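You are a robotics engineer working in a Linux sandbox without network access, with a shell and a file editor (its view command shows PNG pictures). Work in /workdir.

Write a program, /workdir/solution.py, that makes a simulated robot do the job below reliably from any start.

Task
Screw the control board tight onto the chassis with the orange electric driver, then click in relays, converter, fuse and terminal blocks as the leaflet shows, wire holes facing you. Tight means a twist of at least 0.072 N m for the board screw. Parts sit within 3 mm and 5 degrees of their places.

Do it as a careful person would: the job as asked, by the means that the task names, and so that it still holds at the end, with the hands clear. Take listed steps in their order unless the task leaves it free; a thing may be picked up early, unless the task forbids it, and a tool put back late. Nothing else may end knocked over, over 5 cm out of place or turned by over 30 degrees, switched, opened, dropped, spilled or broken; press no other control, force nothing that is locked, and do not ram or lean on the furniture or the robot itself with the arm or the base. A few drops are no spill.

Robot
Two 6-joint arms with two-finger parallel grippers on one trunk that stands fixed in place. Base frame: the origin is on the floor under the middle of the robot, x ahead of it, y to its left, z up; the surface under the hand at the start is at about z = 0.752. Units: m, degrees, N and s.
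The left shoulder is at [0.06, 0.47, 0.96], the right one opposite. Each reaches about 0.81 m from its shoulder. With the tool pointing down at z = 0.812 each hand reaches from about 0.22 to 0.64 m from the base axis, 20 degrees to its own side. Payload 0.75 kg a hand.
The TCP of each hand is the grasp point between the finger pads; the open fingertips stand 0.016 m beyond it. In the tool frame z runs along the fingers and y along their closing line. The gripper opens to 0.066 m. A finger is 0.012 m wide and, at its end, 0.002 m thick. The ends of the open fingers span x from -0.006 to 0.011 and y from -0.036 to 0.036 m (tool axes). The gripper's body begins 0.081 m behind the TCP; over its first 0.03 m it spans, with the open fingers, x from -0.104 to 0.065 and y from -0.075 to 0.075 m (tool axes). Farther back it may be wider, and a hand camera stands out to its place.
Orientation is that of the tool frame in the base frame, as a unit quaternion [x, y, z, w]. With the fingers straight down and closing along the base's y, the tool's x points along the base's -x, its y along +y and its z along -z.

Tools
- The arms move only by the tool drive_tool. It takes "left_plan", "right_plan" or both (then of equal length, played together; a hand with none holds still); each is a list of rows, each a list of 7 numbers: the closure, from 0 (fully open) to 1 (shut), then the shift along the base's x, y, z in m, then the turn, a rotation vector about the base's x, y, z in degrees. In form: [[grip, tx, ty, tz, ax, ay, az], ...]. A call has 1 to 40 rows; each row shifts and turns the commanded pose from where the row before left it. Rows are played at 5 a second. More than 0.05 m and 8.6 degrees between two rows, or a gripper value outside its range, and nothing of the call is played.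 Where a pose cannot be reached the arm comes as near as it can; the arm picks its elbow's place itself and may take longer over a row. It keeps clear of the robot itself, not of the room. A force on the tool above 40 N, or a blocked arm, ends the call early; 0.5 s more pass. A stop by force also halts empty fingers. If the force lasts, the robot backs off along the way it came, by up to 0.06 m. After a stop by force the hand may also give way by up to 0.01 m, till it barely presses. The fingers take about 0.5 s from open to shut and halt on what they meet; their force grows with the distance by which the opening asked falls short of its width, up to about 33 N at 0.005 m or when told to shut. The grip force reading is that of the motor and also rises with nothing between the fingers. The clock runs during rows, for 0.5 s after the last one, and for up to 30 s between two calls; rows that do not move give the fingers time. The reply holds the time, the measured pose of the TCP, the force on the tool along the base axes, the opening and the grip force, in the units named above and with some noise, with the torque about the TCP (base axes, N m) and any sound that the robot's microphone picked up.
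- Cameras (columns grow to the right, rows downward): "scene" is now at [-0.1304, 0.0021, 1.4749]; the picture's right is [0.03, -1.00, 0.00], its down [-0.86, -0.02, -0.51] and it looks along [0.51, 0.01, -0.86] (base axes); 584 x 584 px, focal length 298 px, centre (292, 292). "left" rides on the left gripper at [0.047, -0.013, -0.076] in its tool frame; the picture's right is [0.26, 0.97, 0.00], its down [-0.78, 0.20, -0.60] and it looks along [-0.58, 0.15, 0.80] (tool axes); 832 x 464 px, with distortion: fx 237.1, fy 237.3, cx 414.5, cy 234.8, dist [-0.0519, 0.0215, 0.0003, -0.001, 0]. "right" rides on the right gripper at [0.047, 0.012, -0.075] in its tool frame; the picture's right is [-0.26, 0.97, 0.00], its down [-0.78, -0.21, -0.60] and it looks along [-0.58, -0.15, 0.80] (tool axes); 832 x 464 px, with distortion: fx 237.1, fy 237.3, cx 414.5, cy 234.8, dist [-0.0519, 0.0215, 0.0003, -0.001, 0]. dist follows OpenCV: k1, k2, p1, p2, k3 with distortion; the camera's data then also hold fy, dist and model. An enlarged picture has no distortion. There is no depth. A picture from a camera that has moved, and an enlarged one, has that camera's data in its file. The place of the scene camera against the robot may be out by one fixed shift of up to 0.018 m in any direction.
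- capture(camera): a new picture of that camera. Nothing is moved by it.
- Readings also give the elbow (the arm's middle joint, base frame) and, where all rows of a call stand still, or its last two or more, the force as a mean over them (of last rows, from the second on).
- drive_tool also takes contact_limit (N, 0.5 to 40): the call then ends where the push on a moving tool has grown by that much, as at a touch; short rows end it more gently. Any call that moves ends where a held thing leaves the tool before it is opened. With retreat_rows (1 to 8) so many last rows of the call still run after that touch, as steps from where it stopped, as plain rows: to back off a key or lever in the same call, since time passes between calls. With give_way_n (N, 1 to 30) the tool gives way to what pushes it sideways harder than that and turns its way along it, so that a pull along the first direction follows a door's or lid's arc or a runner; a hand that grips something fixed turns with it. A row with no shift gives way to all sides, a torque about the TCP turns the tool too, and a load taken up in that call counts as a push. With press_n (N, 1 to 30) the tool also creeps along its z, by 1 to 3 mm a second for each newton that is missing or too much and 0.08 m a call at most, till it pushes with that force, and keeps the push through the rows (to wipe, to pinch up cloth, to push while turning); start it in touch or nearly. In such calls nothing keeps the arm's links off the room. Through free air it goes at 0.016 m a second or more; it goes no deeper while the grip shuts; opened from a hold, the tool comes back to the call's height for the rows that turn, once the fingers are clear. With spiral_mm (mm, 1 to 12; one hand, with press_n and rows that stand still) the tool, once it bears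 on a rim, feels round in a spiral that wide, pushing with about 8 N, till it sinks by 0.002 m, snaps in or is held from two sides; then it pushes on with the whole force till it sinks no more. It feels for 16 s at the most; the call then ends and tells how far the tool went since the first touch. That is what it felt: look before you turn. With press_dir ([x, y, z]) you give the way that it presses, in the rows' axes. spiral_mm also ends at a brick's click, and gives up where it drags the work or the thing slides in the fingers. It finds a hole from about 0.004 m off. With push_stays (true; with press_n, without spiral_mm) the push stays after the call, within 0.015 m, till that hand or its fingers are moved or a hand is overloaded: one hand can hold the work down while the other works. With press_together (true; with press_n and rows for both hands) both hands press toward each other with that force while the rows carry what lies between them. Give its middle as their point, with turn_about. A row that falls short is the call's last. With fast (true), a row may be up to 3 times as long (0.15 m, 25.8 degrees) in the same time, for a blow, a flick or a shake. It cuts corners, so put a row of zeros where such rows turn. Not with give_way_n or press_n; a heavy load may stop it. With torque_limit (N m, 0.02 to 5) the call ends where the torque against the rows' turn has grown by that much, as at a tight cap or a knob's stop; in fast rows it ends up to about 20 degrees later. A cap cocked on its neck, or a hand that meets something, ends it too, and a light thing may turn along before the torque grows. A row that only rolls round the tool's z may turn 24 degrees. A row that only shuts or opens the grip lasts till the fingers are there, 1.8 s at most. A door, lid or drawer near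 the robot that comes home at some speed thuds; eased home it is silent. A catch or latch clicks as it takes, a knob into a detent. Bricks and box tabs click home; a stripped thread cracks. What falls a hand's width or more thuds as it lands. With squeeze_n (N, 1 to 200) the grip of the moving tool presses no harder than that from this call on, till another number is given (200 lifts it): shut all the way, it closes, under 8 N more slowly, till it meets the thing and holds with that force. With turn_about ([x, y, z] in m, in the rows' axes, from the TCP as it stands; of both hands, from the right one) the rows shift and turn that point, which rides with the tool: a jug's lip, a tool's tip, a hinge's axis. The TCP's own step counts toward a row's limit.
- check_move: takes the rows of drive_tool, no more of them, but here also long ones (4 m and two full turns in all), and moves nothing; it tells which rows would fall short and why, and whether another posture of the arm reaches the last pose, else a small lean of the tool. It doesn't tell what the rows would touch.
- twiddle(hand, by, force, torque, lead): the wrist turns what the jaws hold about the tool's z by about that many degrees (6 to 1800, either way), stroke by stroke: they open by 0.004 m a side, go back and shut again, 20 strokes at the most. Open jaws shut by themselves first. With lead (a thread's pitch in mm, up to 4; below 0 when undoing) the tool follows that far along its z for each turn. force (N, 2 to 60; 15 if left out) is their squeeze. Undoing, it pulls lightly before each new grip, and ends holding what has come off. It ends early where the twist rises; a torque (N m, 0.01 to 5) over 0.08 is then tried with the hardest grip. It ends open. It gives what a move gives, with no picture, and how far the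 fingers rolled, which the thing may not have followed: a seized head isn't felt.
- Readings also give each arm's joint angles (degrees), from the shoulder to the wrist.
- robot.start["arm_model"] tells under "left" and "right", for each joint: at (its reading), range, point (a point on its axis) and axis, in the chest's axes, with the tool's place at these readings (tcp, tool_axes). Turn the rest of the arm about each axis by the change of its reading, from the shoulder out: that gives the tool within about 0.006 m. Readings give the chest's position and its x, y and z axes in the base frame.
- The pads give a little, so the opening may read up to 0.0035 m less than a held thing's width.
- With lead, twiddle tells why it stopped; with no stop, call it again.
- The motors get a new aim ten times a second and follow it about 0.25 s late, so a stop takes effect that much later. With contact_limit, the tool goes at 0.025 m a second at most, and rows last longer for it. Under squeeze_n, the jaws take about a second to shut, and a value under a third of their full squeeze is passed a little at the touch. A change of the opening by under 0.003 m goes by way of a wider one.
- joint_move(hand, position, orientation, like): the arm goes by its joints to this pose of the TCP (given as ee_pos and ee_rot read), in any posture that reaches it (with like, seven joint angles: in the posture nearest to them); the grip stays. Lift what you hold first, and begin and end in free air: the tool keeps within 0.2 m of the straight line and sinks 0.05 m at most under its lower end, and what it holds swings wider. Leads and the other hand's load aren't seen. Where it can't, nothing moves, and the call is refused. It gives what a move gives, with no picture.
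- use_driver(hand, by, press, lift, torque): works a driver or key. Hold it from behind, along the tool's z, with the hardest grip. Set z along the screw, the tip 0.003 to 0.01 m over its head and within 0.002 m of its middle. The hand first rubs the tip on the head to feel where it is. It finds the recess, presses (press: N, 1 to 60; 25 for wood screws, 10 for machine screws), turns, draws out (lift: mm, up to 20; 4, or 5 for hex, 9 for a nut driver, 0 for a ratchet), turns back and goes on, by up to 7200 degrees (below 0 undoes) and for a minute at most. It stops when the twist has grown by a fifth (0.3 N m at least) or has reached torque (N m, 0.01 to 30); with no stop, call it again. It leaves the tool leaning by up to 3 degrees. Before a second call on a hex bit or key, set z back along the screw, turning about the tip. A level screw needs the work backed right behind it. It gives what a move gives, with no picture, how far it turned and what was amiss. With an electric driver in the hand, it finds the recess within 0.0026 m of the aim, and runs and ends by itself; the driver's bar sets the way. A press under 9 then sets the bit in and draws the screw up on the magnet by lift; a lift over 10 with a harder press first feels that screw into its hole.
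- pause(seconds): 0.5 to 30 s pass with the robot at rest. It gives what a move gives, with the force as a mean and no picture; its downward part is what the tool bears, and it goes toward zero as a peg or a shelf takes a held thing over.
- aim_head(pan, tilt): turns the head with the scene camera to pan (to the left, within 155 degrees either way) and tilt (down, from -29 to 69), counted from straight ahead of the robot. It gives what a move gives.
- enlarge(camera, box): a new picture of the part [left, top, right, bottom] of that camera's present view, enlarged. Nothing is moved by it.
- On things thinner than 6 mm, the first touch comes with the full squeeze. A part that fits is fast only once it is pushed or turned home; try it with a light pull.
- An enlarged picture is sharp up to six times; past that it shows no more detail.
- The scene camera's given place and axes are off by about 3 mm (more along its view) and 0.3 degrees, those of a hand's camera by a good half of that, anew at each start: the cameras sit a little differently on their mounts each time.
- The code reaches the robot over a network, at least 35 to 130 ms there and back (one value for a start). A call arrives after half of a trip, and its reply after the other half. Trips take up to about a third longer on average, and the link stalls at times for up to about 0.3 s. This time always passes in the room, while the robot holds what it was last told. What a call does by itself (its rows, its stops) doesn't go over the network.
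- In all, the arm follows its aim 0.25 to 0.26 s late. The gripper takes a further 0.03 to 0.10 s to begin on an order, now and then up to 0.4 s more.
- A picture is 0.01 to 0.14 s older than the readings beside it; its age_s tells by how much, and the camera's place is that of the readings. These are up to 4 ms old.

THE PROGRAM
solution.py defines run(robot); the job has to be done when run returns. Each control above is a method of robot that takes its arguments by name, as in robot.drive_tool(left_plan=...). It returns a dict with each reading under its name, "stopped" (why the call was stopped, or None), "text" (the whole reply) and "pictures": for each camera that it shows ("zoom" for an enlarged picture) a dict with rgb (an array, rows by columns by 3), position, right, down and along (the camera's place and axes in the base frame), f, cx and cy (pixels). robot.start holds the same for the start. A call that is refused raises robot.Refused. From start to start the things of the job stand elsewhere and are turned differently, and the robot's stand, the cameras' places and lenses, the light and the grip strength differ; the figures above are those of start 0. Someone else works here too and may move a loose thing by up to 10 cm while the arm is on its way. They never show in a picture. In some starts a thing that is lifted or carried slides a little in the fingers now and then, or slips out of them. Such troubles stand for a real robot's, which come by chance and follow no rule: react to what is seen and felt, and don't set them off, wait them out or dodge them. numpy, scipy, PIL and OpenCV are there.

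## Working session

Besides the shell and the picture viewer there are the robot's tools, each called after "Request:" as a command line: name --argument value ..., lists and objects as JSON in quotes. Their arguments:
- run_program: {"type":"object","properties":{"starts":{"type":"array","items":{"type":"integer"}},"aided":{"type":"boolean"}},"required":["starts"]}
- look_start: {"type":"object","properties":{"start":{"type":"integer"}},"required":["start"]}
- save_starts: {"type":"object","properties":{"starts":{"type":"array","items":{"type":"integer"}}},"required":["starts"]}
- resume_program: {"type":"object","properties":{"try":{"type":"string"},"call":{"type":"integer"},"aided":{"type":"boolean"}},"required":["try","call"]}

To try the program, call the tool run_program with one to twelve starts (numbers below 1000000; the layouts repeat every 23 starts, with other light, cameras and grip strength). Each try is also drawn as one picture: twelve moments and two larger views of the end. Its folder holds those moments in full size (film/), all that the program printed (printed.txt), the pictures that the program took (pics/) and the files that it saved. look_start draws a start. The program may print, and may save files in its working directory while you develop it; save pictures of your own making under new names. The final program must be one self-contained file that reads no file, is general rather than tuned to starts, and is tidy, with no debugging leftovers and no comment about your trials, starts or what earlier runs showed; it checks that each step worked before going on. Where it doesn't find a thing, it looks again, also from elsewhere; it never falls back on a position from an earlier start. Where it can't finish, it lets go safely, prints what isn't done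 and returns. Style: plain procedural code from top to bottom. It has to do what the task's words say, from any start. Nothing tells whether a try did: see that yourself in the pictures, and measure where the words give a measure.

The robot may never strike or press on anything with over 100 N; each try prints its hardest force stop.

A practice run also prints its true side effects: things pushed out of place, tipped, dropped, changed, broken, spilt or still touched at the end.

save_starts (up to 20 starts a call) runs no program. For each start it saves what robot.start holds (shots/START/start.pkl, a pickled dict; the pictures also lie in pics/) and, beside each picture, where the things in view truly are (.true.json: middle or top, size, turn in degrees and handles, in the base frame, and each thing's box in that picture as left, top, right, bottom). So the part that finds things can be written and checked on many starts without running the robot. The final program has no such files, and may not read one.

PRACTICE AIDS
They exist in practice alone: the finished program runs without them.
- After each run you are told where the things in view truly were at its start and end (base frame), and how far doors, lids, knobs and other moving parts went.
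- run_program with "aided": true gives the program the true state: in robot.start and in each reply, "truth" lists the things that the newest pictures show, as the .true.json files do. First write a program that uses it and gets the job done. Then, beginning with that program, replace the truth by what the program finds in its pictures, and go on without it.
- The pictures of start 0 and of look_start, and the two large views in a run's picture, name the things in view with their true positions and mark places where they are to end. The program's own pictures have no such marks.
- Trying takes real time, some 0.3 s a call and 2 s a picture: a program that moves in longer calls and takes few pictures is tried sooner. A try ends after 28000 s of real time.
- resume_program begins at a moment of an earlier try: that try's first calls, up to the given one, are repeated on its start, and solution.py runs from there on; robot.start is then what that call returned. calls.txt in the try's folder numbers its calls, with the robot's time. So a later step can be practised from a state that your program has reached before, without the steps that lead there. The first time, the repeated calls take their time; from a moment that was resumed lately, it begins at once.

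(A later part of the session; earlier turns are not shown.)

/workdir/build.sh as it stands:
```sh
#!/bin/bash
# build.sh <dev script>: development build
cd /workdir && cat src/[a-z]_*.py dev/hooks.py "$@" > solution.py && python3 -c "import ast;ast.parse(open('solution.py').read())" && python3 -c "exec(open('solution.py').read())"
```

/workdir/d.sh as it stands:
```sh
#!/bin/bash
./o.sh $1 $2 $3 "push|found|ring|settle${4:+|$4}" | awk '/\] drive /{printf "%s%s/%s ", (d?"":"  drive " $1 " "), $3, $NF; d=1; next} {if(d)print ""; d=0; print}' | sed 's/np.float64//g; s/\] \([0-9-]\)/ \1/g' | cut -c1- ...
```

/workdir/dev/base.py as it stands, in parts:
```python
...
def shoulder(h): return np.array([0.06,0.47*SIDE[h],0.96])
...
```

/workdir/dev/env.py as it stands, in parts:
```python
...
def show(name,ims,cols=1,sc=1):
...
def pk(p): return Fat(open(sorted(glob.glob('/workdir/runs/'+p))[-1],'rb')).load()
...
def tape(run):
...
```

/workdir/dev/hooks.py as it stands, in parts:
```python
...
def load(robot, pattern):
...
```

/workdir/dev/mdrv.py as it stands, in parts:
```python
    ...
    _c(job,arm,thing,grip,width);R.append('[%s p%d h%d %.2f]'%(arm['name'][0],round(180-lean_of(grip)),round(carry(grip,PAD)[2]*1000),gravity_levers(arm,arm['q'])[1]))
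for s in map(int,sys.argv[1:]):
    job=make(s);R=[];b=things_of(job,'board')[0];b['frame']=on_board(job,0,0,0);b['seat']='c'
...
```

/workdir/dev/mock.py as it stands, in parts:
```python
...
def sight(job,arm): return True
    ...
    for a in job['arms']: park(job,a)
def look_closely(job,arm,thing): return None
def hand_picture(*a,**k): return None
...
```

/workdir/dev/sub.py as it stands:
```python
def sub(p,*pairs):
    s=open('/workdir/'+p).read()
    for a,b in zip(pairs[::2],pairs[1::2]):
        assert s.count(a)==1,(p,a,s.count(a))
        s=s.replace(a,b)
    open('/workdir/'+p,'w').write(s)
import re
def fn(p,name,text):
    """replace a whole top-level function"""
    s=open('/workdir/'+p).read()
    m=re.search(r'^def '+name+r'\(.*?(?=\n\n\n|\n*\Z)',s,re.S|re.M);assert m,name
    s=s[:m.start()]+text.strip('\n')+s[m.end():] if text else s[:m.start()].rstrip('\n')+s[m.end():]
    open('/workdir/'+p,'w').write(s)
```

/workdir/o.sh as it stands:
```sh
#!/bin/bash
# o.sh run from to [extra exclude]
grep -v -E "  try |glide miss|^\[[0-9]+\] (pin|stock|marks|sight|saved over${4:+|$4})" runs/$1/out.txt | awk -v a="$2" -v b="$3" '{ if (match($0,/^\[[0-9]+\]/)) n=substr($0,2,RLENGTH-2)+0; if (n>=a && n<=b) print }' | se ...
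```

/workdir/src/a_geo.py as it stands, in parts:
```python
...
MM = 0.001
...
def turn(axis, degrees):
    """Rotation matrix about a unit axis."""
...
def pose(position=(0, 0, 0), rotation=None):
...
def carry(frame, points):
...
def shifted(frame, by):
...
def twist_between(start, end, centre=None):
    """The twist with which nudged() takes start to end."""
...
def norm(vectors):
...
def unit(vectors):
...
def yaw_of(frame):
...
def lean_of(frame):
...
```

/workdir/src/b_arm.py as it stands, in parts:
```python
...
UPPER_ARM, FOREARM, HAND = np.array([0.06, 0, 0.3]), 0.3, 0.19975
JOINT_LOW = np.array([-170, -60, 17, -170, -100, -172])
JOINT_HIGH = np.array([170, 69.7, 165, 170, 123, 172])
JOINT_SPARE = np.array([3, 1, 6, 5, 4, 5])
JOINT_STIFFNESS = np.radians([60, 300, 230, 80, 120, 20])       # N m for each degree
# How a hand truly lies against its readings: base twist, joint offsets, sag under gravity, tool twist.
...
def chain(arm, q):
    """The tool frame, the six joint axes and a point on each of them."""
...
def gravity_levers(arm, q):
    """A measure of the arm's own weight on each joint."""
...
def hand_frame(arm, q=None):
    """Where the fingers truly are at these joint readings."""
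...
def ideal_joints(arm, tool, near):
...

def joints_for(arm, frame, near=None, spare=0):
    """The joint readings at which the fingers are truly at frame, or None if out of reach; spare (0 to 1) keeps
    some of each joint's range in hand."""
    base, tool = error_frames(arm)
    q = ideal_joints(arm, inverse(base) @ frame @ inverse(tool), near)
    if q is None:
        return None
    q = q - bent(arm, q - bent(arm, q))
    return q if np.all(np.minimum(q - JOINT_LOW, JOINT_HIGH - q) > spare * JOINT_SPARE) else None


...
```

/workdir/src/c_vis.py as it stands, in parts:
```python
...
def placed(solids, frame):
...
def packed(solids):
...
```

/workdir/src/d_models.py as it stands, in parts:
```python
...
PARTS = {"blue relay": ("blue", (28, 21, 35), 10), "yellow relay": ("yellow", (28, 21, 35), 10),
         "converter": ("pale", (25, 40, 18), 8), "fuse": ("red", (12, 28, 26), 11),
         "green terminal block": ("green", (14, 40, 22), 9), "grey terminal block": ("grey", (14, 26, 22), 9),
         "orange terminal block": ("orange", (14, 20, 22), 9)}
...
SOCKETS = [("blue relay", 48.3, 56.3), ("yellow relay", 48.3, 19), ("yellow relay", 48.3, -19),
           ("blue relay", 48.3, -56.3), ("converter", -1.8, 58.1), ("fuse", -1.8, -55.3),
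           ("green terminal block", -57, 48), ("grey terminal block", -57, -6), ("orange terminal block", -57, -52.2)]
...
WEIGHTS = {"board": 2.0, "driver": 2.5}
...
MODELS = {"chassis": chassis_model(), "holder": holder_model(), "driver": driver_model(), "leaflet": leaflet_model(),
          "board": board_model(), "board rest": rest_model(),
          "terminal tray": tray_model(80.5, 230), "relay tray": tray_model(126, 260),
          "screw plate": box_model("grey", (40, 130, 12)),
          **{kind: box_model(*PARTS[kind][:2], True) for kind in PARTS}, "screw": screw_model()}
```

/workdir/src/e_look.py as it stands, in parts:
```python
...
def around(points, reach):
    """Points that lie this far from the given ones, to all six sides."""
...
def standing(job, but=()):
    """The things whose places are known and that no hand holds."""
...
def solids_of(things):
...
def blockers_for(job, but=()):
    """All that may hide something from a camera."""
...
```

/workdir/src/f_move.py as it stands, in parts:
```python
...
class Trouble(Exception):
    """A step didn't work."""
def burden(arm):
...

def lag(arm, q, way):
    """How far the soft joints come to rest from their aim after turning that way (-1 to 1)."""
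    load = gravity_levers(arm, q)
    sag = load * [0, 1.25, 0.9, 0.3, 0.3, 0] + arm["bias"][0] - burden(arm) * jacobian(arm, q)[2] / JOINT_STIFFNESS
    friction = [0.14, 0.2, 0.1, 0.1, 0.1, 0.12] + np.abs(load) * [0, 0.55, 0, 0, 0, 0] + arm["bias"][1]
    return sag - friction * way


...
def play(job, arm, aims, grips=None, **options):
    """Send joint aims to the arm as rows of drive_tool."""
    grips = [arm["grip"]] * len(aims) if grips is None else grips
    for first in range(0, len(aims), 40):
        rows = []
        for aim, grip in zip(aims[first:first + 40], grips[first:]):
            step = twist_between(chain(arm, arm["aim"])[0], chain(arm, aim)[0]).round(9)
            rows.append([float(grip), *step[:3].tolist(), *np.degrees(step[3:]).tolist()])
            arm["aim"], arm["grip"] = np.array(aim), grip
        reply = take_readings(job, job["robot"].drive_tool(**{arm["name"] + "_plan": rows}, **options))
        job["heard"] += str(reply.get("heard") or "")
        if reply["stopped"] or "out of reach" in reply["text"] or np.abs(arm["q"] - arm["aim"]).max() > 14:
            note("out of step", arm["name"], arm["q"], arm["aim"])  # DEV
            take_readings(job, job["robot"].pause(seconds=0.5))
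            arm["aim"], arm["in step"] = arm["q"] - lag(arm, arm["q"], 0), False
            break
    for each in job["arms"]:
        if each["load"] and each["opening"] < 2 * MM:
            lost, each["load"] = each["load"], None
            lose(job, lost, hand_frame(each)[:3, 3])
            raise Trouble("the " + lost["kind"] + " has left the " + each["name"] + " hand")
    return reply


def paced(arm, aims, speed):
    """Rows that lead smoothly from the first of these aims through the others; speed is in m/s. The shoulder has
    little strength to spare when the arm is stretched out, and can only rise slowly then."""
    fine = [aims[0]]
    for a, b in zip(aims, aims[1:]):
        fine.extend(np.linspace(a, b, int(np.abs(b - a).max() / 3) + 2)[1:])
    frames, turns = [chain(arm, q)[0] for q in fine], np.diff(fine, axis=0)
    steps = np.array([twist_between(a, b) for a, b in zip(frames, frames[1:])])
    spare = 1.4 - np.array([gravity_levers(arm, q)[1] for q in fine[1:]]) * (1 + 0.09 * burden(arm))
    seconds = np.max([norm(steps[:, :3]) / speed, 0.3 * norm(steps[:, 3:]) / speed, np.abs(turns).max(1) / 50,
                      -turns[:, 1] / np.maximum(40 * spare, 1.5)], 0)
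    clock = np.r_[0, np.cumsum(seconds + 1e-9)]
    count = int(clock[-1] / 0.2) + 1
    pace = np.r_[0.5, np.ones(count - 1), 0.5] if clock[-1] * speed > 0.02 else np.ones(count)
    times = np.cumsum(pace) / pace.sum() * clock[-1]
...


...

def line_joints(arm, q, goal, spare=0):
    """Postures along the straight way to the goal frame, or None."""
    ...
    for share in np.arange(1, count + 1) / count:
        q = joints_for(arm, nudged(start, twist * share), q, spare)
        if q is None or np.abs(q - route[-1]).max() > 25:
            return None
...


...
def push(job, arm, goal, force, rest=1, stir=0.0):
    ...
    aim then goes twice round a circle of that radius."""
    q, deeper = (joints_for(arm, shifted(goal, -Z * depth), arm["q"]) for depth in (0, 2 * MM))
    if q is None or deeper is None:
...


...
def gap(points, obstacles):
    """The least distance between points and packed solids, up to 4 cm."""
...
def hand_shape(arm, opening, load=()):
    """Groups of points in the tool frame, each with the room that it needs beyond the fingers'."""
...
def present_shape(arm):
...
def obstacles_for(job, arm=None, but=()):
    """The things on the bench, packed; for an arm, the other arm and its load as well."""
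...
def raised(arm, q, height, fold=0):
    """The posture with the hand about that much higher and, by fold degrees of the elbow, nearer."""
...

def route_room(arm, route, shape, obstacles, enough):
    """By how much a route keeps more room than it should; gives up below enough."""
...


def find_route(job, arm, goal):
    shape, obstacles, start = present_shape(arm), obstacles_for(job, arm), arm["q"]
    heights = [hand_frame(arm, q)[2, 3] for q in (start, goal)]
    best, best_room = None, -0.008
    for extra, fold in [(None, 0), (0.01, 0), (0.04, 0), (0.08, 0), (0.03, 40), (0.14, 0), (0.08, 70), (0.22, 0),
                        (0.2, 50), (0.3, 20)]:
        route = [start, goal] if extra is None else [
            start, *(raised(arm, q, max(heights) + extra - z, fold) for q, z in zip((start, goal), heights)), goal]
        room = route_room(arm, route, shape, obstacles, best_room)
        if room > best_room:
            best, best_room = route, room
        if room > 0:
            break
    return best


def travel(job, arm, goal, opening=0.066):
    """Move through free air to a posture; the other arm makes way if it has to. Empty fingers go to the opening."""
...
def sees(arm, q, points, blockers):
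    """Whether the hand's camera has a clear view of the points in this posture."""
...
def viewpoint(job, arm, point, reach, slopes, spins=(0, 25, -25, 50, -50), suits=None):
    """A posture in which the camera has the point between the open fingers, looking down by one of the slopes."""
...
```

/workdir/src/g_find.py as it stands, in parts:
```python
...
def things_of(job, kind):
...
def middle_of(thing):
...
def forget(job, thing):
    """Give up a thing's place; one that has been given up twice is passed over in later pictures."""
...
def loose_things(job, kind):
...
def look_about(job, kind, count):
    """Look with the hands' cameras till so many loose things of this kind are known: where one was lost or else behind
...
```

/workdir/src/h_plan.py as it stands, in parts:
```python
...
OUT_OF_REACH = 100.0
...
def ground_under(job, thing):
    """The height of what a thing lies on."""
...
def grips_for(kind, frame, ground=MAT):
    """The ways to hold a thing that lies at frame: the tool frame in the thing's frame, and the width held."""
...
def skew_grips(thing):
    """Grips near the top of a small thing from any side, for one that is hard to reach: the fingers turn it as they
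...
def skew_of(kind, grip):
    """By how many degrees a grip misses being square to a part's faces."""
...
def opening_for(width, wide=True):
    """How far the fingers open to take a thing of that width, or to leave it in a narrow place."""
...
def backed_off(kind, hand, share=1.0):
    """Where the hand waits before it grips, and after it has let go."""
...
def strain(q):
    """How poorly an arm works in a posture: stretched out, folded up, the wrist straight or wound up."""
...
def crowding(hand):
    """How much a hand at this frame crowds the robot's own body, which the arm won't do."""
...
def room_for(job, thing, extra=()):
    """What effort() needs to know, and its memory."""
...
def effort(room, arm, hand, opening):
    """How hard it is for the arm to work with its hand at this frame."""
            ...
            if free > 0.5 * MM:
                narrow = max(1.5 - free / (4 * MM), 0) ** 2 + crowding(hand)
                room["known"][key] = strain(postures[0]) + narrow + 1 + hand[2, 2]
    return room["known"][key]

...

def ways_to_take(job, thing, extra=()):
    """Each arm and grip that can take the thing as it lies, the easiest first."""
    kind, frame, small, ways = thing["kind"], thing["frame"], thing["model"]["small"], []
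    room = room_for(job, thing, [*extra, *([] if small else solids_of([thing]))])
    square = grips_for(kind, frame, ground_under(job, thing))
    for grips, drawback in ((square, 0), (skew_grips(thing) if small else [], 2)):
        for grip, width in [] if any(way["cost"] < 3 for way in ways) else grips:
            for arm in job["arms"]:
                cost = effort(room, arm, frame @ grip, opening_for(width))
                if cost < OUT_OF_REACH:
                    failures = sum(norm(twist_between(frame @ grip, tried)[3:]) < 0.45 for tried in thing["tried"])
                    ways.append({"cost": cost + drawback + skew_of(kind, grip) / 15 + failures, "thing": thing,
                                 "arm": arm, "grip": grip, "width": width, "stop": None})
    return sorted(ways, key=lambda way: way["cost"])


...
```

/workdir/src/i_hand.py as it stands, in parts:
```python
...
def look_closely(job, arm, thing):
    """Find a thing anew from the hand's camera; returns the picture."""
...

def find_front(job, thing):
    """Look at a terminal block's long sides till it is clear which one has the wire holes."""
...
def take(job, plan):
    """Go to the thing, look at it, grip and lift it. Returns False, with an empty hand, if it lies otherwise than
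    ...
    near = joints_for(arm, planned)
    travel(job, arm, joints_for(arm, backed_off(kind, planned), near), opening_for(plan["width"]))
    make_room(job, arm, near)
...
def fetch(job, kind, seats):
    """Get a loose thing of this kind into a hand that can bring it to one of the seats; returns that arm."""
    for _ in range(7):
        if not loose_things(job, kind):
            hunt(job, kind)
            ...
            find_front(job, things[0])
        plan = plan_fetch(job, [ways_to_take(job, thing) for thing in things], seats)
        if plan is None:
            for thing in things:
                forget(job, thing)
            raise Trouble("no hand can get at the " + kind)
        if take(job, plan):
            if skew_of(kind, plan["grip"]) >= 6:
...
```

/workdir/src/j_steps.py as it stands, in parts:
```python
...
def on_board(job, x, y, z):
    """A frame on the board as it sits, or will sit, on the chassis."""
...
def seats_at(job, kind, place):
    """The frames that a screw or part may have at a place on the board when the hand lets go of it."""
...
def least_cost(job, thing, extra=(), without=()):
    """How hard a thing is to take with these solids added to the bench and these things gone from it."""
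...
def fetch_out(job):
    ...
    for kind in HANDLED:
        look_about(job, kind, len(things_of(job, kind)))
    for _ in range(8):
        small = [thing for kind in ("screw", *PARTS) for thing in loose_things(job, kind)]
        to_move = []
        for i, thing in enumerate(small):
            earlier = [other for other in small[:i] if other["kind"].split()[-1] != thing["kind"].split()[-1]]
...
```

```bash
cd /workdir && python3 - <<'E'
import sys;sys.path.insert(0,'dev')
from sub import *
sub('src/f_move.py','''def lag(arm, q, way):''','''def strength_left(arm, q, weight):
    """What the shoulder has left to rise with; at zero it can only just hold the arm out."""
    return 1.4 - gravity_levers(arm, q)[1] * (1 + 0.09 * weight)


def lag(arm, q, way):''',
'''    """Rows that lead smoothly from the first of these aims through the others; speed is in m/s. The shoulder has
    little strength to spare when the arm is stretched out, and can only rise slowly then."""''',
'''    """Rows that lead smoothly from the first of these aims through the others; speed is in m/s."""''',
'''    spare = 1.4 - np.array([gravity_levers(arm, q)[1] for q in fine[1:]]) * (1 + 0.09 * burden(arm))''',
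'''    spare = np.array([strength_left(arm, q, burden(arm)) for q in fine[1:]])''',
'''def route_room(''','''def drawn_in(arm, q):
    """The posture with the elbow folded and the hand tipped up to keep its height, which relieves the shoulder."""
    axes = chain(arm, q)[0][:3, :3]
    axes = turn(unit(np.cross(axes[:, 2], Z)), 32) @ axes
    wrist = chain(arm, q + [0, -1.5, 20, 0, 0, 0])[2][3]
    return np.clip(ideal_joints(arm, pose(wrist + axes[:, 2] * HAND, axes), q), JOINT_LOW + 5, JOINT_HIGH - 5)


def route_room(''')
fn('src/f_move.py','find_route','''def find_route(job, arm, goal):
    shape, obstacles, outsets = present_shape(arm), obstacles_for(job, arm), [[arm["q"]]]
    if strength_left(arm, arm["q"], burden(arm)) < min(0.08, strength_left(arm, goal, burden(arm)) - 0.03):
        outsets.insert(0, [arm["q"], drawn_in(arm, arm["q"])])
    best, best_room = None, -0.008
    for outset in outsets:
        ends = [(q, hand_frame(arm, q)[2, 3]) for q in (outset[-1], goal)]
        for extra, fold in [(None, 0), (0.01, 0), (0.04, 0), (0.08, 0), (0.03, 40), (0.14, 0), (0.08, 70), (0.22, 0),
                            (0.2, 50), (0.3, 20)]:
            over = [raised(arm, q, max(ends[0][1], ends[1][1]) + extra - z, fold) for q, z in ends if extra]
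            room = route_room(arm, outset + over + [goal], shape, obstacles, best_room)
            if room > best_room:
                best, best_room = outset + over + [goal], room
            if room > 0:
                return best
    return best
''')
sub('src/h_plan.py','''                narrow = max(1.5 - free / (4 * MM), 0) ** 2 + crowding(hand)
                room["known"][key] = strain(postures[0]) + narrow + 1 + hand[2, 2]''','''                narrow = max(1.5 - free / (4 * MM), 0) ** 2 + crowding(hand)
                heavy = max(3 - strength_left(arm, postures[0], WEIGHTS.get(room["kind"], 0)) / 0.03, 0) ** 2
                room["known"][key] = strain(postures[0]) + narrow + heavy + 1 + hand[2, 2]''')
sub('dev/mdrv.py','for s in map','''_f=find_route
def find_route(job,arm,goal):
    r=_f(job,arm,goal)
    if r is not None and burden(arm) and strength_left(arm,arm['q'],2.5)<0.08: R.append('D' if np.allclose(r[1],drawn_in(arm,arm['q'])) else 'noD')
    return r
for s in map''')
E
python3 dev/mdrv.py $(seq 0 11) > /tmp/a1 & python3 dev/mdrv.py $(seq 12 22) > /tmp/a2; wait; cat /tmp/a1 /tmp/a2
```

```text
0 [ 0.43 -0.05] [r p45 h195 0.96] | r 0.55 w31 | r 0.76 w34 | r 0.89 w29 | r 1.04 w36 []
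1 [0.53 0.  ] [r p55 h195 0.93] | r 0.73 w29 | r 0.95 w36 | r 1.04 w32 | [l p45 h135 1.01] | l 1.01 w29 | [r p45 h195 0.68] []
2 [0.43 0.1 ] [r p85 h195 0.87] | r 0.76 w-46 | r 0.91 w-37 | r 1.09 w-23 | D | [l p45 h135 0.76] | l 0.73 w32 | [r p45 h195 0.91] []
3 [0.48 0.  ] [r p85 h165 0.86] | r 0.67 w-56 | r 0.85 w-45 | r 0.97 w-36 | r 1.11 w-23 | D []
4 [ 0.43 -0.05] [r p45 h195 0.95] | r 0.55 w33 | r 0.75 w29 | r 0.88 w30 | r 1.04 w38 []
5 [0.48 0.  ] [r p85 h165 0.86] | r 0.68 w-56 | r 0.86 w-45 | r 0.97 w-36 | r 1.11 w-23 | D []
6 [ 0.53 -0.05] [r p85 h165 0.91] | r 0.67 w-53 | r 0.87 w-41 | r 0.94 w-36 | r 1.10 w-23 | D []
7 [0.43 0.05] [r p45 h195 0.83] | r 0.70 w29 | r 0.88 w29 | r 1.07 w43 | [l p45 h135 0.73] | l 0.79 w29 | [r p45 h195 0.70] []
8 [ 0.43 -0.05] [r p45 h195 0.94] | r 0.54 w30 | r 0.75 w32 | r 0.88 w29 | r 1.03 w37 []
9 [0.48 0.1 ] [r p45 h195 0.98] | r 0.85 w28 | r 1.04 w39 | [l p45 h135 1.02] | l 0.63 w34 | l 0.85 w34 | [r p45 h195 0.90] []
10 [0.48 0.  ] [r p45 h195 0.89] | r 0.71 w28 | r 0.91 w30 | r 1.05 w39 | [l p45 h135 0.74] | l 0.94 w32 | [r p45 h195 0.73] []
11 [0.48 0.1 ] [r p45 h195 0.98] | r 0.85 w28 | r 1.03 w39 | [l p45 h135 0.97] | l 0.63 w31 | l 0.85 w32 | [r p45 h195 0.93] []
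12 [ 0.43 -0.15] [r p45 h165 1.01] | r 0.43 w31 | r 0.67 w29 | r 0.74 w30 | r 0.91 w30 []
13 [0.43 0.1 ] [r p85 h195 0.85] | r 0.73 w-45 | r 0.88 w-37 | r 1.09 w-27 | D | [l p45 h135 0.73] | l 0.69 w32 | [r p45 h195 0.98] []
14 [ 0.43 -0.05] [r p45 h195 0.96] | r 0.56 w34 | r 0.77 w35 | r 0.89 w30 | r 1.04 w37 []
15 [0.48 0.  ] [r p85 h165 0.87] | r 0.68 w-57 | r 0.86 w-45 | r 0.98 w-36 | r 1.12 w-23 | D []
16 [0.48 0.  ] [r p85 h165 0.85] | r 0.67 w-57 | r 0.85 w-46 | r 0.97 w-37 | r 1.11 w-24 | D []
17 [0.48 0.05] [r p55 h195 0.90] | r 0.78 w37 | r 0.95 w31 | r 1.09 w28 | D | [l p45 h135 0.99] | l 0.85 w33 | [r p45 h195 0.70] []
18 [0.43 0.  ] [r p75 h165 0.77] | r 0.59 w-41 | r 0.77 w-32 | r 0.94 w-32 | r 1.07 w-24 []
19 [0.48 0.1 ] [r p45 h195 0.98] | r 0.86 w30 | r 1.04 w38 | [l p45 h135 0.96] | l 0.62 w35 | l 0.84 w35 | [r p45 h195 0.95] []
20 [0.48 0.  ] [r p85 h165 0.84] | r 0.64 w-49 | r 0.82 w-39 | r 0.94 w-31 | r 1.09 w-21 | D []
21 [ 0.43 -0.15] [r p45 h165 1.00] | r 0.42 w32 | r 0.67 w33 | r 0.73 w31 | r 0.90 w29 []
22 [0.48 0.  ] [r p45 h195 0.89] | r 0.73 w35 | r 0.91 w29 | r 1.04 w38 | [l p45 h135 1.02] | l 0.94 w28 | [r p45 h195 0.92] []
```

```bash
cd /workdir && python3 - <<'E'
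exec(open('dev/env.py').read())
s=pickle.load(open('shots/0/start.pkl','rb'));print(s['arm_model']['right']['range'])
L=tape('027_start25')[0]
for n in (153,154,155): print(L[n][3]['right_joint angles'])
E
./d.sh 027_start34 28 70 "load|near|close" | cut -c1-170; ./d.sh 027_start34 190 215 | cut -c1-170;  sed -n 1012,1032p runs/027_start34/out.txt | grep -v "try\|stock" | cut -c1-200
```

```text
[[-175.0, 175.0], [-104.0, 70.0], [0.0, 0.0], [2.0, 178.0], [-175.0, 175.0], [-105.0, 126.0], [-175.0, 175.0]]
[65.5, 68.8, 0.0, 33.8, 2.3, 31.7, 6.4]
[65.5, 69.0, 0.0, 35.1, 2.4, 30.3, 6.3]
[65.4, 69.1, 0.0, 34.7, 2.6, 30.8, 6.1]
[31] mount left 148 0.993 [-0.51 1.84 1.3 0.08 -0.01 -0.07]
[38] saved step03 t=60 cpu=16
[38] STEP 3 fetch out what is hard to reach
[46] opening 8 9 [0.21 -0.56 -0.15 0.07 0.1 -0.05]
[47] plan screw [0.62 0.02 0.75] early cost 1.58 pitch 45 skew 0
[58] saved step04 t=90 cpu=30
[58] STEP 4 seat the board
[58] plan board [0.39 0.39 0.76] left cost 0.00768 pitch 3.12 width 0.0344 skew 0 stop None
[67] opening 33.4 34.4 [-1.28 0.18 -0.21 -0.16 -0.22 -0.33]
[195] seated screw 37 0.457 [-0.4 -0.33 -5.31 -0.86 0.8 -0.04]
[195] saved step08 t=263 cpu=48
[195] STEP 8 set a screw at (-63, -100)
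While trying to set a screw at (-63, -100): no hand can get at the screw
[195] saved trouble t=263 cpu=48
[208] plan screw [0.6 -0. 0.75] right cost 4.31 pitch 42 width 0.009 skew 0 stop None
[212] close screw 28 54 1.16 [-0.35 -0.61 0.44 -0.08 -0.1 0.72]
[212] other 0.842 [9.95 6.6 -8. -21.38 80.04 25.34]
[212] other 1.18 [0.19 -0.26 -0. -0.02 -0.03 0.58]
[214] near 61 0.53 0.458 [-1.33 -0.86 1.39 -0.82 -0.96 -0.02]
[744] marks orange terminal block 0 -1 0.731 0.812
[744] marks orange terminal block 2 1 0.459 0.791
[744] marks orange terminal block 2 1 0.696 0.43
[744] saved trouble t=1030 cpu=104
[757] found orange terminal block [ 615.06 -110.6   751.  ] -84.7 0.0841 38 0.974 1.66
[757] marks orange terminal block 2 1 0.692 0.485
[760] close orange terminal block 70 75 1.75 [ 1.74 -1.38 -0.12 -0.29 -0.38  0.4 ]
[760] marks orange terminal block 0 -1 0.523 0.861
[760] marks orange terminal block 2 1 0.473 0.827
[760] saved trouble t=1050 cpu=106
```

```bash
cd /workdir && python3 - <<'E'
exec(open('dev/env.py').read())
for pat in ('027_start34/job_*step04.pkl','027_start34/job_0195_trouble.pkl','027_start34/job_0760_trouble.pkl'):
    job,_=pk(pat);print(pat)
    for t in job['things']:
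        if t['kind'] in MODELS: t['model']=MODELS[t['kind']]
    board = placed(MODELS["board"]["solids"], on_board(job, 0, 0, 0))
    parts = [box for kind, x, y in SOCKETS for box in placed(MODELS[kind]["solids"], seats_at(job, kind, (x, y))[0])]
    small = [thing for kind in ("screw", *PARTS) for thing in loose_things(job, kind)]
    for i,thing in enumerate(small):
        earlier = [other for other in small[:i] if other["kind"].split()[-1] != thing["kind"].split()[-1]]
        later = least_cost(job, thing, board + ([] if thing["kind"] == "screw" else parts), earlier)
        if later>1.5: print('  ',thing['kind'],middle_of(thing)*1000,round(yaw_of(thing['frame'])),'later %.1f now %.1f'%(later,least_cost(job,thing)))
show('a',[cv2.imread(sorted(glob.glob('runs/027_start34/survey_*.jpg'))[1])[200:1100,400:2000]],1,0.8)
E
```

```text
027_start34/job_*step04.pkl
   screw [603.91  -3.56 744.  ] -3 later 100.0 now 100.0
   converter [631.81 102.72 749.  ] -157 later 2.1 now 0.5
   orange terminal block [ 615.08 -110.6   751.  ] -85 later 100.0 now 100.0
027_start34/job_0195_trouble.pkl
   converter [631.81 102.72 749.  ] -157 later 2.4 now 0.5
   orange terminal block [ 615.08 -110.6   751.  ] -85 later 100.0 now 100.0
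027_start34/job_0760_trouble.pkl
```

View /workdir/view/a.jpg

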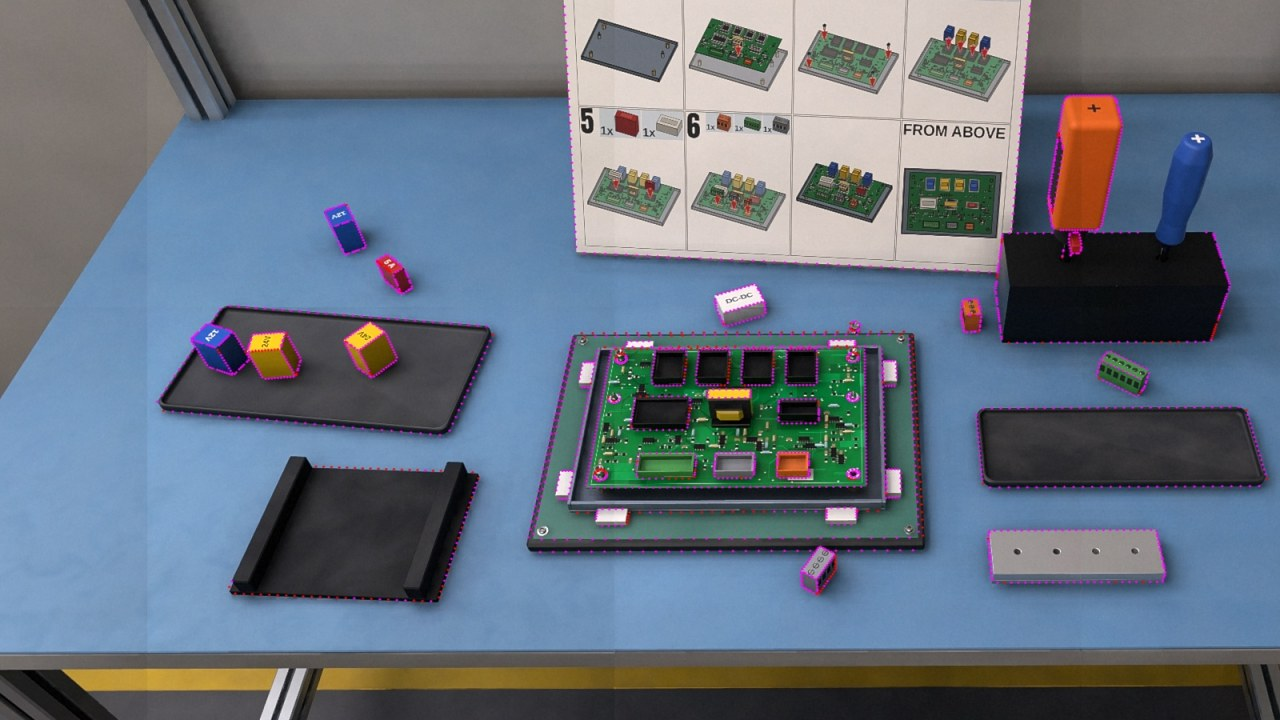

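```bash
cd /workdir && cat > dev/why.py <<'E'
exec(open('dev/env.py').read())
job,_=pk(sys.argv[1])
for t in job['things']:
    if t['kind'] in MODELS: t['model']=MODELS[t['kind']]
thing=min(loose_things(job,sys.argv[2]),key=lambda t:-middle_of(t)[0])
print('holder',things_of(job,'holder')[0]['frame'][:3,3]*1000,'thing',middle_of(thing)*1000)
R=[]
for grip,width in skew_grips(thing):
    for arm in job['arms']:
        H=thing['frame']@grip;q=joints_for(arm,H,spare=-3)
        if q is None: continue
        q2=joints_for(arm,backed_off(thing['kind'],H),q,-3)
        if q2 is None: continue
        shape=hand_shape(arm,opening_for(width));c=[]
        for t in standing(job,[thing]):
            ob=packed(solids_of([t]))
            for k,(qq,sp) in enumerate(((q,0),(q2,.006))):
                hand, joints = hand_frame(arm, qq), chain(arm, qq)[2]
                c.append((gap(np.linspace(joints[2], joints[3], 10), (ob[0], ob[1] + 0.05))-sp,t['kind'],'fore',k))
                for i,(p,r) in enumerate(shape): c.append((gap(carry(hand,p),ob)-r-sp,t['kind'],['fing','body'][i],k))
        c.sort()
        R.append((min(c[0][0]*1000,(68.7-q[1])*3),arm['name'],'yaw %d pitch %d w %.0f'%(np.degrees(np.arctan2(-H[1,0],-H[0,0])),180-lean_of(H),width*1000),q.round(1),[('%.1f'%(a*1000),b,d,k) for a,b,d,k in c[:2]]))
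R.sort(key=lambda r:-r[0])
for r in R[:14]: print('%.1f'%r[0],*r[1:])
E
python3 dev/why.py '027_start34/job_*step04.pkl' 'orange terminal block'; python3 dev/why.py '027_start34/job_*step04.pkl' screw | head -9
```

```text
holder [ 626.2  -232.97  740.01] thing [ 615.08 -110.6   751.  ]
0.4 right yaw -14 pitch 50 w 20 [ 45.7  66.5  49.3 -60.2  52.   98.6] [('0.4', 'holder', 'fing', 0), ('2.1', 'chassis', 'body', 0)]
-0.6 right yaw -14 pitch 56 w 20 [ 46.9  67.2  51.6 -69.7  52.5 107.3] [('-0.6', 'chassis', 'body', 0), ('1.1', 'holder', 'fing', 0)]
-0.7 right yaw -14 pitch 54 w 20 [ 46.3  66.8  50.6 -65.   52.1 103. ] [('-0.7', 'chassis', 'body', 0), ('0.8', 'holder', 'fing', 0)]
-0.9 right yaw -14 pitch 47 w 20 [ 45.1  66.4  47.7 -55.3  52.3  94. ] [('-0.9', 'holder', 'fing', 0), ('6.5', 'holder', 'fing', 1)]
-1.1 right yaw -4 pitch 56 w 17 [ 45.1  61.7  63.6 -79.3  41.1 112. ] [('-1.1', 'holder', 'fing', 0), ('2.9', 'bench', 'body', 0)]
-2.2 right yaw -14 pitch 59 w 20 [ 47.4  67.9  52.3 -74.2  53.3 111.3] [('-2.2', 'bench', 'body', 0), ('-0.4', 'chassis', 'body', 0)]
-2.2 right yaw -4 pitch 59 w 17 [ 45.6  62.3  64.5 -85.   42.3 117.6] [('-2.2', 'bench', 'body', 0), ('-0.7', 'holder', 'fing', 0)]
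-2.8 right yaw -14 pitch 44 w 20 [ 44.4  66.6  45.7 -50.4  53.1  89.4] [('-2.8', 'holder', 'fing', 0), ('6.2', 'holder', 'fing', 1)]
-2.9 right yaw -4 pitch 54 w 17 [ 44.6  61.3  62.4 -73.1  40.3 106. ] [('-2.9', 'holder', 'fing', 0), ('4.3', 'holder', 'fing', 1)]
-3.4 right yaw -14 pitch 41 w 20 [ 43.7  67.   43.3 -45.5  54.3  84.8] [('-3.4', 'holder', 'fing', 0), ('5.9', 'holder', 'fing', 1)]
-3.9 right yaw -14 pitch 38 w 20 [ 43.   67.7  40.5 -40.8  56.1  80.4] [('-3.9', 'holder', 'fing', 0), ('5.6', 'holder', 'fing', 1)]
-4.4 right yaw -14 pitch 35 w 20 [ 42.2  68.8  36.9 -36.2  58.4  76. ] [('-4.4', 'holder', 'fing', 0), ('5.2', 'holder', 'fing', 1)]
-4.5 right yaw -4 pitch 50 w 17 [ 44.   61.1  60.9 -66.7  40.1  99.7] [('-4.5', 'holder', 'fing', 0), ('3.7', 'holder', 'fing', 1)]
-4.7 right yaw -4 pitch 47 w 17 [ 43.4  61.   59.1 -60.1  40.4  93.2] [('-4.7', 'holder', 'fing', 0), ('3.2', 'holder', 'fing', 1)]
holder [ 626.2  -232.97  740.01] thing [603.91  -3.56 744.  ]
```

```bash
cd /workdir && python3 - <<'E'
import sys;sys.path.insert(0,'dev')
from sub import *
fn('src/h_plan.py','ways_to_take','''def ways_to_take(job, thing, extra=()):
    """Each arm and grip that can take the thing as it lies, the easiest first."""
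    kind, frame, small, ways = thing["kind"], thing["frame"], thing["model"]["small"], []
    room = room_for(job, thing, [*extra, *([] if small else solids_of([thing]))])
    square, skew = grips_for(kind, frame, ground_under(job, thing)), skew_grips(thing) if small else []
    for grips, wide, drawback in ((square, True, 0), (skew, True, 2), (square, False, 2), (skew, False, 3.5)):
        for grip, width in [] if any(way["cost"] < drawback + 1 for way in ways) else grips:
            for arm in job["arms"]:
                cost = effort(room, arm, frame @ grip, opening_for(width, wide))
                if cost < OUT_OF_REACH:
                    failures = sum(norm(twist_between(frame @ grip, tried)[3:]) < 0.45 for tried in thing["tried"])
                    ways.append({"cost": cost + drawback + skew_of(kind, grip) / 15 + failures, "thing": thing,
                                 "arm": arm, "grip": grip, "width": width, "wide": wide, "stop": None})
    return sorted(ways, key=lambda way: way["cost"])
''')
sub('src/i_hand.py','opening_for(plan["width"]))','opening_for(plan["width"], plan["wide"]))',
'''def find_front(job, thing):''','''def inspect(job, thing):
    """Go and look at a thing from close by."""
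    middle, blockers = middle_of(thing), blockers_for(job, [thing])
    for arm in sorted(job["arms"], key=lambda arm: norm(arm["shoulder"] - middle)):
        q = viewpoint(job, arm, middle, 0.18, (62, 75, 50, 40),
                      suits=lambda q: sees(arm, q, around(middle + Z * 0.008, 0.002), blockers))
        if q is not None:
            travel(job, arm, q)
            sight(job, arm)
            look_closely(job, arm, thing)
            return


def find_front(job, thing):''',
'''    for _ in range(7):
        if not loose_things(job, kind):''','''    for tries in range(7):
        if not loose_things(job, kind):''',
'''        if plan is None:
            for thing in things:
                forget(job, thing)
            raise Trouble("no hand can get at the " + kind)
        if take(job, plan):''','''        if plan is None and tries:
            for thing in things:
                forget(job, thing)
            raise Trouble("no hand can get at the " + kind)
        if plan is None:
            inspect(job, things[0])
        elif take(job, plan):''')
sub('src/j_steps.py','''        look_about(job, kind, len(things_of(job, kind)))
''','''        look_about(job, kind, len(things_of(job, kind)))
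        for thing in loose_things(job, kind):
            if thing["model"]["small"] and least_cost(job, thing) > 6:
                inspect(job, thing)
''')
sub('src/f_move.py','''joints_for(arm, shifted(goal, -Z * depth), arm["q"]) for depth''','''joints_for(arm, shifted(goal, -Z * depth), arm["q"], -0.6) for depth''',
'''    for first in range(0, len(aims), 40):
        rows = []''','''    aims = np.clip(aims, JOINT_LOW - JOINT_RESERVE, JOINT_HIGH + JOINT_RESERVE)
    for first in range(0, len(aims), 40):
        rows = []''',
'''def line_joints(arm, q, goal, spare=0):''','''def line_joints(arm, q, goal):''','''twist * share), q, spare)''','''twist * share), q, -0.4)''')
sub('src/b_arm.py','''JOINT_SPARE = np.array([3, 1, 6, 5, 4, 5])
''','''JOINT_SPARE = np.array([3, 1, 6, 5, 4, 5])          # what plans keep in hand
JOINT_RESERVE = np.array([4, 0.2, 4, 4, 2.5, 2.5])  # what is left beyond the limits above
''')
E
grep -h "oor" runs/0[12]*/out.txt | cut -c1-250 | tail -5; grep -c "out of step" runs/02[57]*/out.txt; python3 - <<'E'
exec(open('dev/env.py').read())
job,_=pk('027_start34/job_*step04.pkl')
for t in job['things']:
    if t['kind'] in MODELS: t['model']=MODELS[t['kind']]
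t=things_of(job,'orange terminal block')[0];t0=time.time()
W=ways_to_take(job,t);print(time.time()-t0,len(W),[(round(w['cost'],1),w['wide']) for w in W[:6]])
E
```

```text
   # 905 drive_tool {'oor': ["left hand out of reach, approached as far as the arm can: row 12 (row 12: the arm would meet the robot's body; short by 0.021 m and 3.0 degrees)"]}
   # 906 drive_tool {'oor': ["left hand out of reach, approached as far as the arm can: row 1 (row 1: the arm would meet the robot's body; short by 0.003 m and 0.0 degrees)"]}
   # 910 drive_tool {'oor': ["left hand out of reach, approached as far as the arm can: row 1 (row 1: the arm would meet the robot's body; short by 0.003 m and 1.0 degrees)"]}
   # 913 drive_tool {'oor': ["left hand out of reach, approached as far as the arm can: row 1 (row 1: the arm would meet the robot's body; short by 0.007 m and 1.0 degrees)"]}
runs/025_start46/out.txt:0
runs/025_start49/out.txt:0
runs/025_start52/out.txt:5
runs/025_start55/out.txt:0
runs/027_start24/out.txt:0
runs/027_start25/out.txt:7
runs/027_start32/out.txt:1
runs/027_start34/out.txt:1
0.8052711486816406 2 [(np.float64(7.4), False), (np.float64(7.6), False)]
```

```bash
cd /workdir && python3 - <<'E'
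import sys;sys.path.insert(0,'dev')
from sub import *
sub('src/f_move.py','arm["q"], -0.6) for depth','arm["q"], -0.8) for depth','twist * share), q, -0.4)','twist * share), q)')
sub('src/b_arm.py','''def joints_for(arm, frame, near=None, spare=0):
    """The joint readings at which the fingers are truly at frame, or None if out of reach; spare (0 to 1) keeps
    some of each joint's range in hand."""''','''def joints_for(arm, frame, near=None, spare=-0.5):
    """The joint readings at which the fingers are truly at frame, or None if out of reach; spare (up to 1) keeps
    some of each joint's range in hand."""''')
E
./build.sh dev/full.py; cat dev/cfg.json; sed -i 's/^def look_closely(job,arm,thing): return None/def look_closely(job,arm,thing): return None/' dev/mock.py; timeout 560 python3 dev/mock.py $(seq 0 11) > /tmp/a1 & timeout 560 python3 dev/mock.py $(seq 12 22) > /tmp/a2; wait; cat /tmp/a1 /tmp/a2 | cut -c1-250
```

```text
{}
0 | [ 0.43 -0.05] | cpu 23 sim 546 | stops | 1 | over | 0 | []
1 | [0.53 0.  ] | cpu 31 sim 660 | stops | 3 | over | 2 | [(11.2, 'blue relay')] | : no watcher yellow relay | : no watcher blue relay
2 | [0.43 0.1 ] | cpu 23 sim 613 | stops | 1 | over | 2 | []
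3 | [0.48 0.  ] | cpu 22 sim 538 | stops | 1 | over | 0 | []
4 | [ 0.43 -0.05] | cpu 24 sim 567 | stops | 1 | over | 0 | [(13.1, 'blue relay')]
5 | [0.48 0.  ] | cpu 27 sim 575 | stops | 3 | over | 0 | []
6 | [ 0.53 -0.05] | cpu 27 sim 604 | stops | 3 | over | 0 | [(6.39, 'board')] | : no watcher yellow relay | : no watcher yellow relay
7 | [0.43 0.05] | cpu 29 sim 620 | stops | 1 | over | 2 | []
8 | [ 0.43 -0.05] | cpu 25 sim 562 | stops | 1 | over | 0 | [(9.31, 'blue relay')]
9 | [0.48 0.1 ] | cpu 26 sim 552 | stops | 1 | over | 2 | []
10 | [0.48 0.  ] | cpu 23 sim 596 | stops | 1 | over | 2 | []
11 | [0.48 0.1 ] | cpu 43 sim 659 | stops | 3 | over | 2 | [(11.8, 'orange terminal block')]
12 | [ 0.43 -0.15] | cpu 24 sim 576 | stops | 1 | over | 0 | []
13 | [0.43 0.1 ] | cpu 28 sim 601 | stops | 0 | over | 2 | []
14 | [ 0.43 -0.05] | cpu 22 sim 540 | stops | 1 | over | 0 | [] | : no watcher yellow relay
15 | [0.48 0.  ] | cpu 29 sim 567 | stops | 3 | over | 0 | []
16 | [0.48 0.  ] | cpu 27 sim 590 | stops | 2 | over | 0 | []
17 | [0.48 0.05] | cpu 32 sim 652 | stops | 2 | over | 2 | [(9.02, 'grey terminal block')]
18 | [0.43 0.  ] | cpu 29 sim 568 | stops | 2 | over | 0 | []
19 | [0.48 0.1 ] | cpu 25 sim 570 | stops | 0 | over | 2 | []
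20 | [0.48 0.  ] | cpu 20 sim 521 | stops | 1 | over | 0 | []
21 | [ 0.43 -0.15] | cpu 26 sim 584 | stops | 2 | over | 0 | [(9.46, 'blue relay')]
22 | [0.48 0.  ] | cpu 30 sim 646 | stops | 3 | over | 2 | [(11.3, 'blue relay'), (9.15, 'green terminal block')]
```

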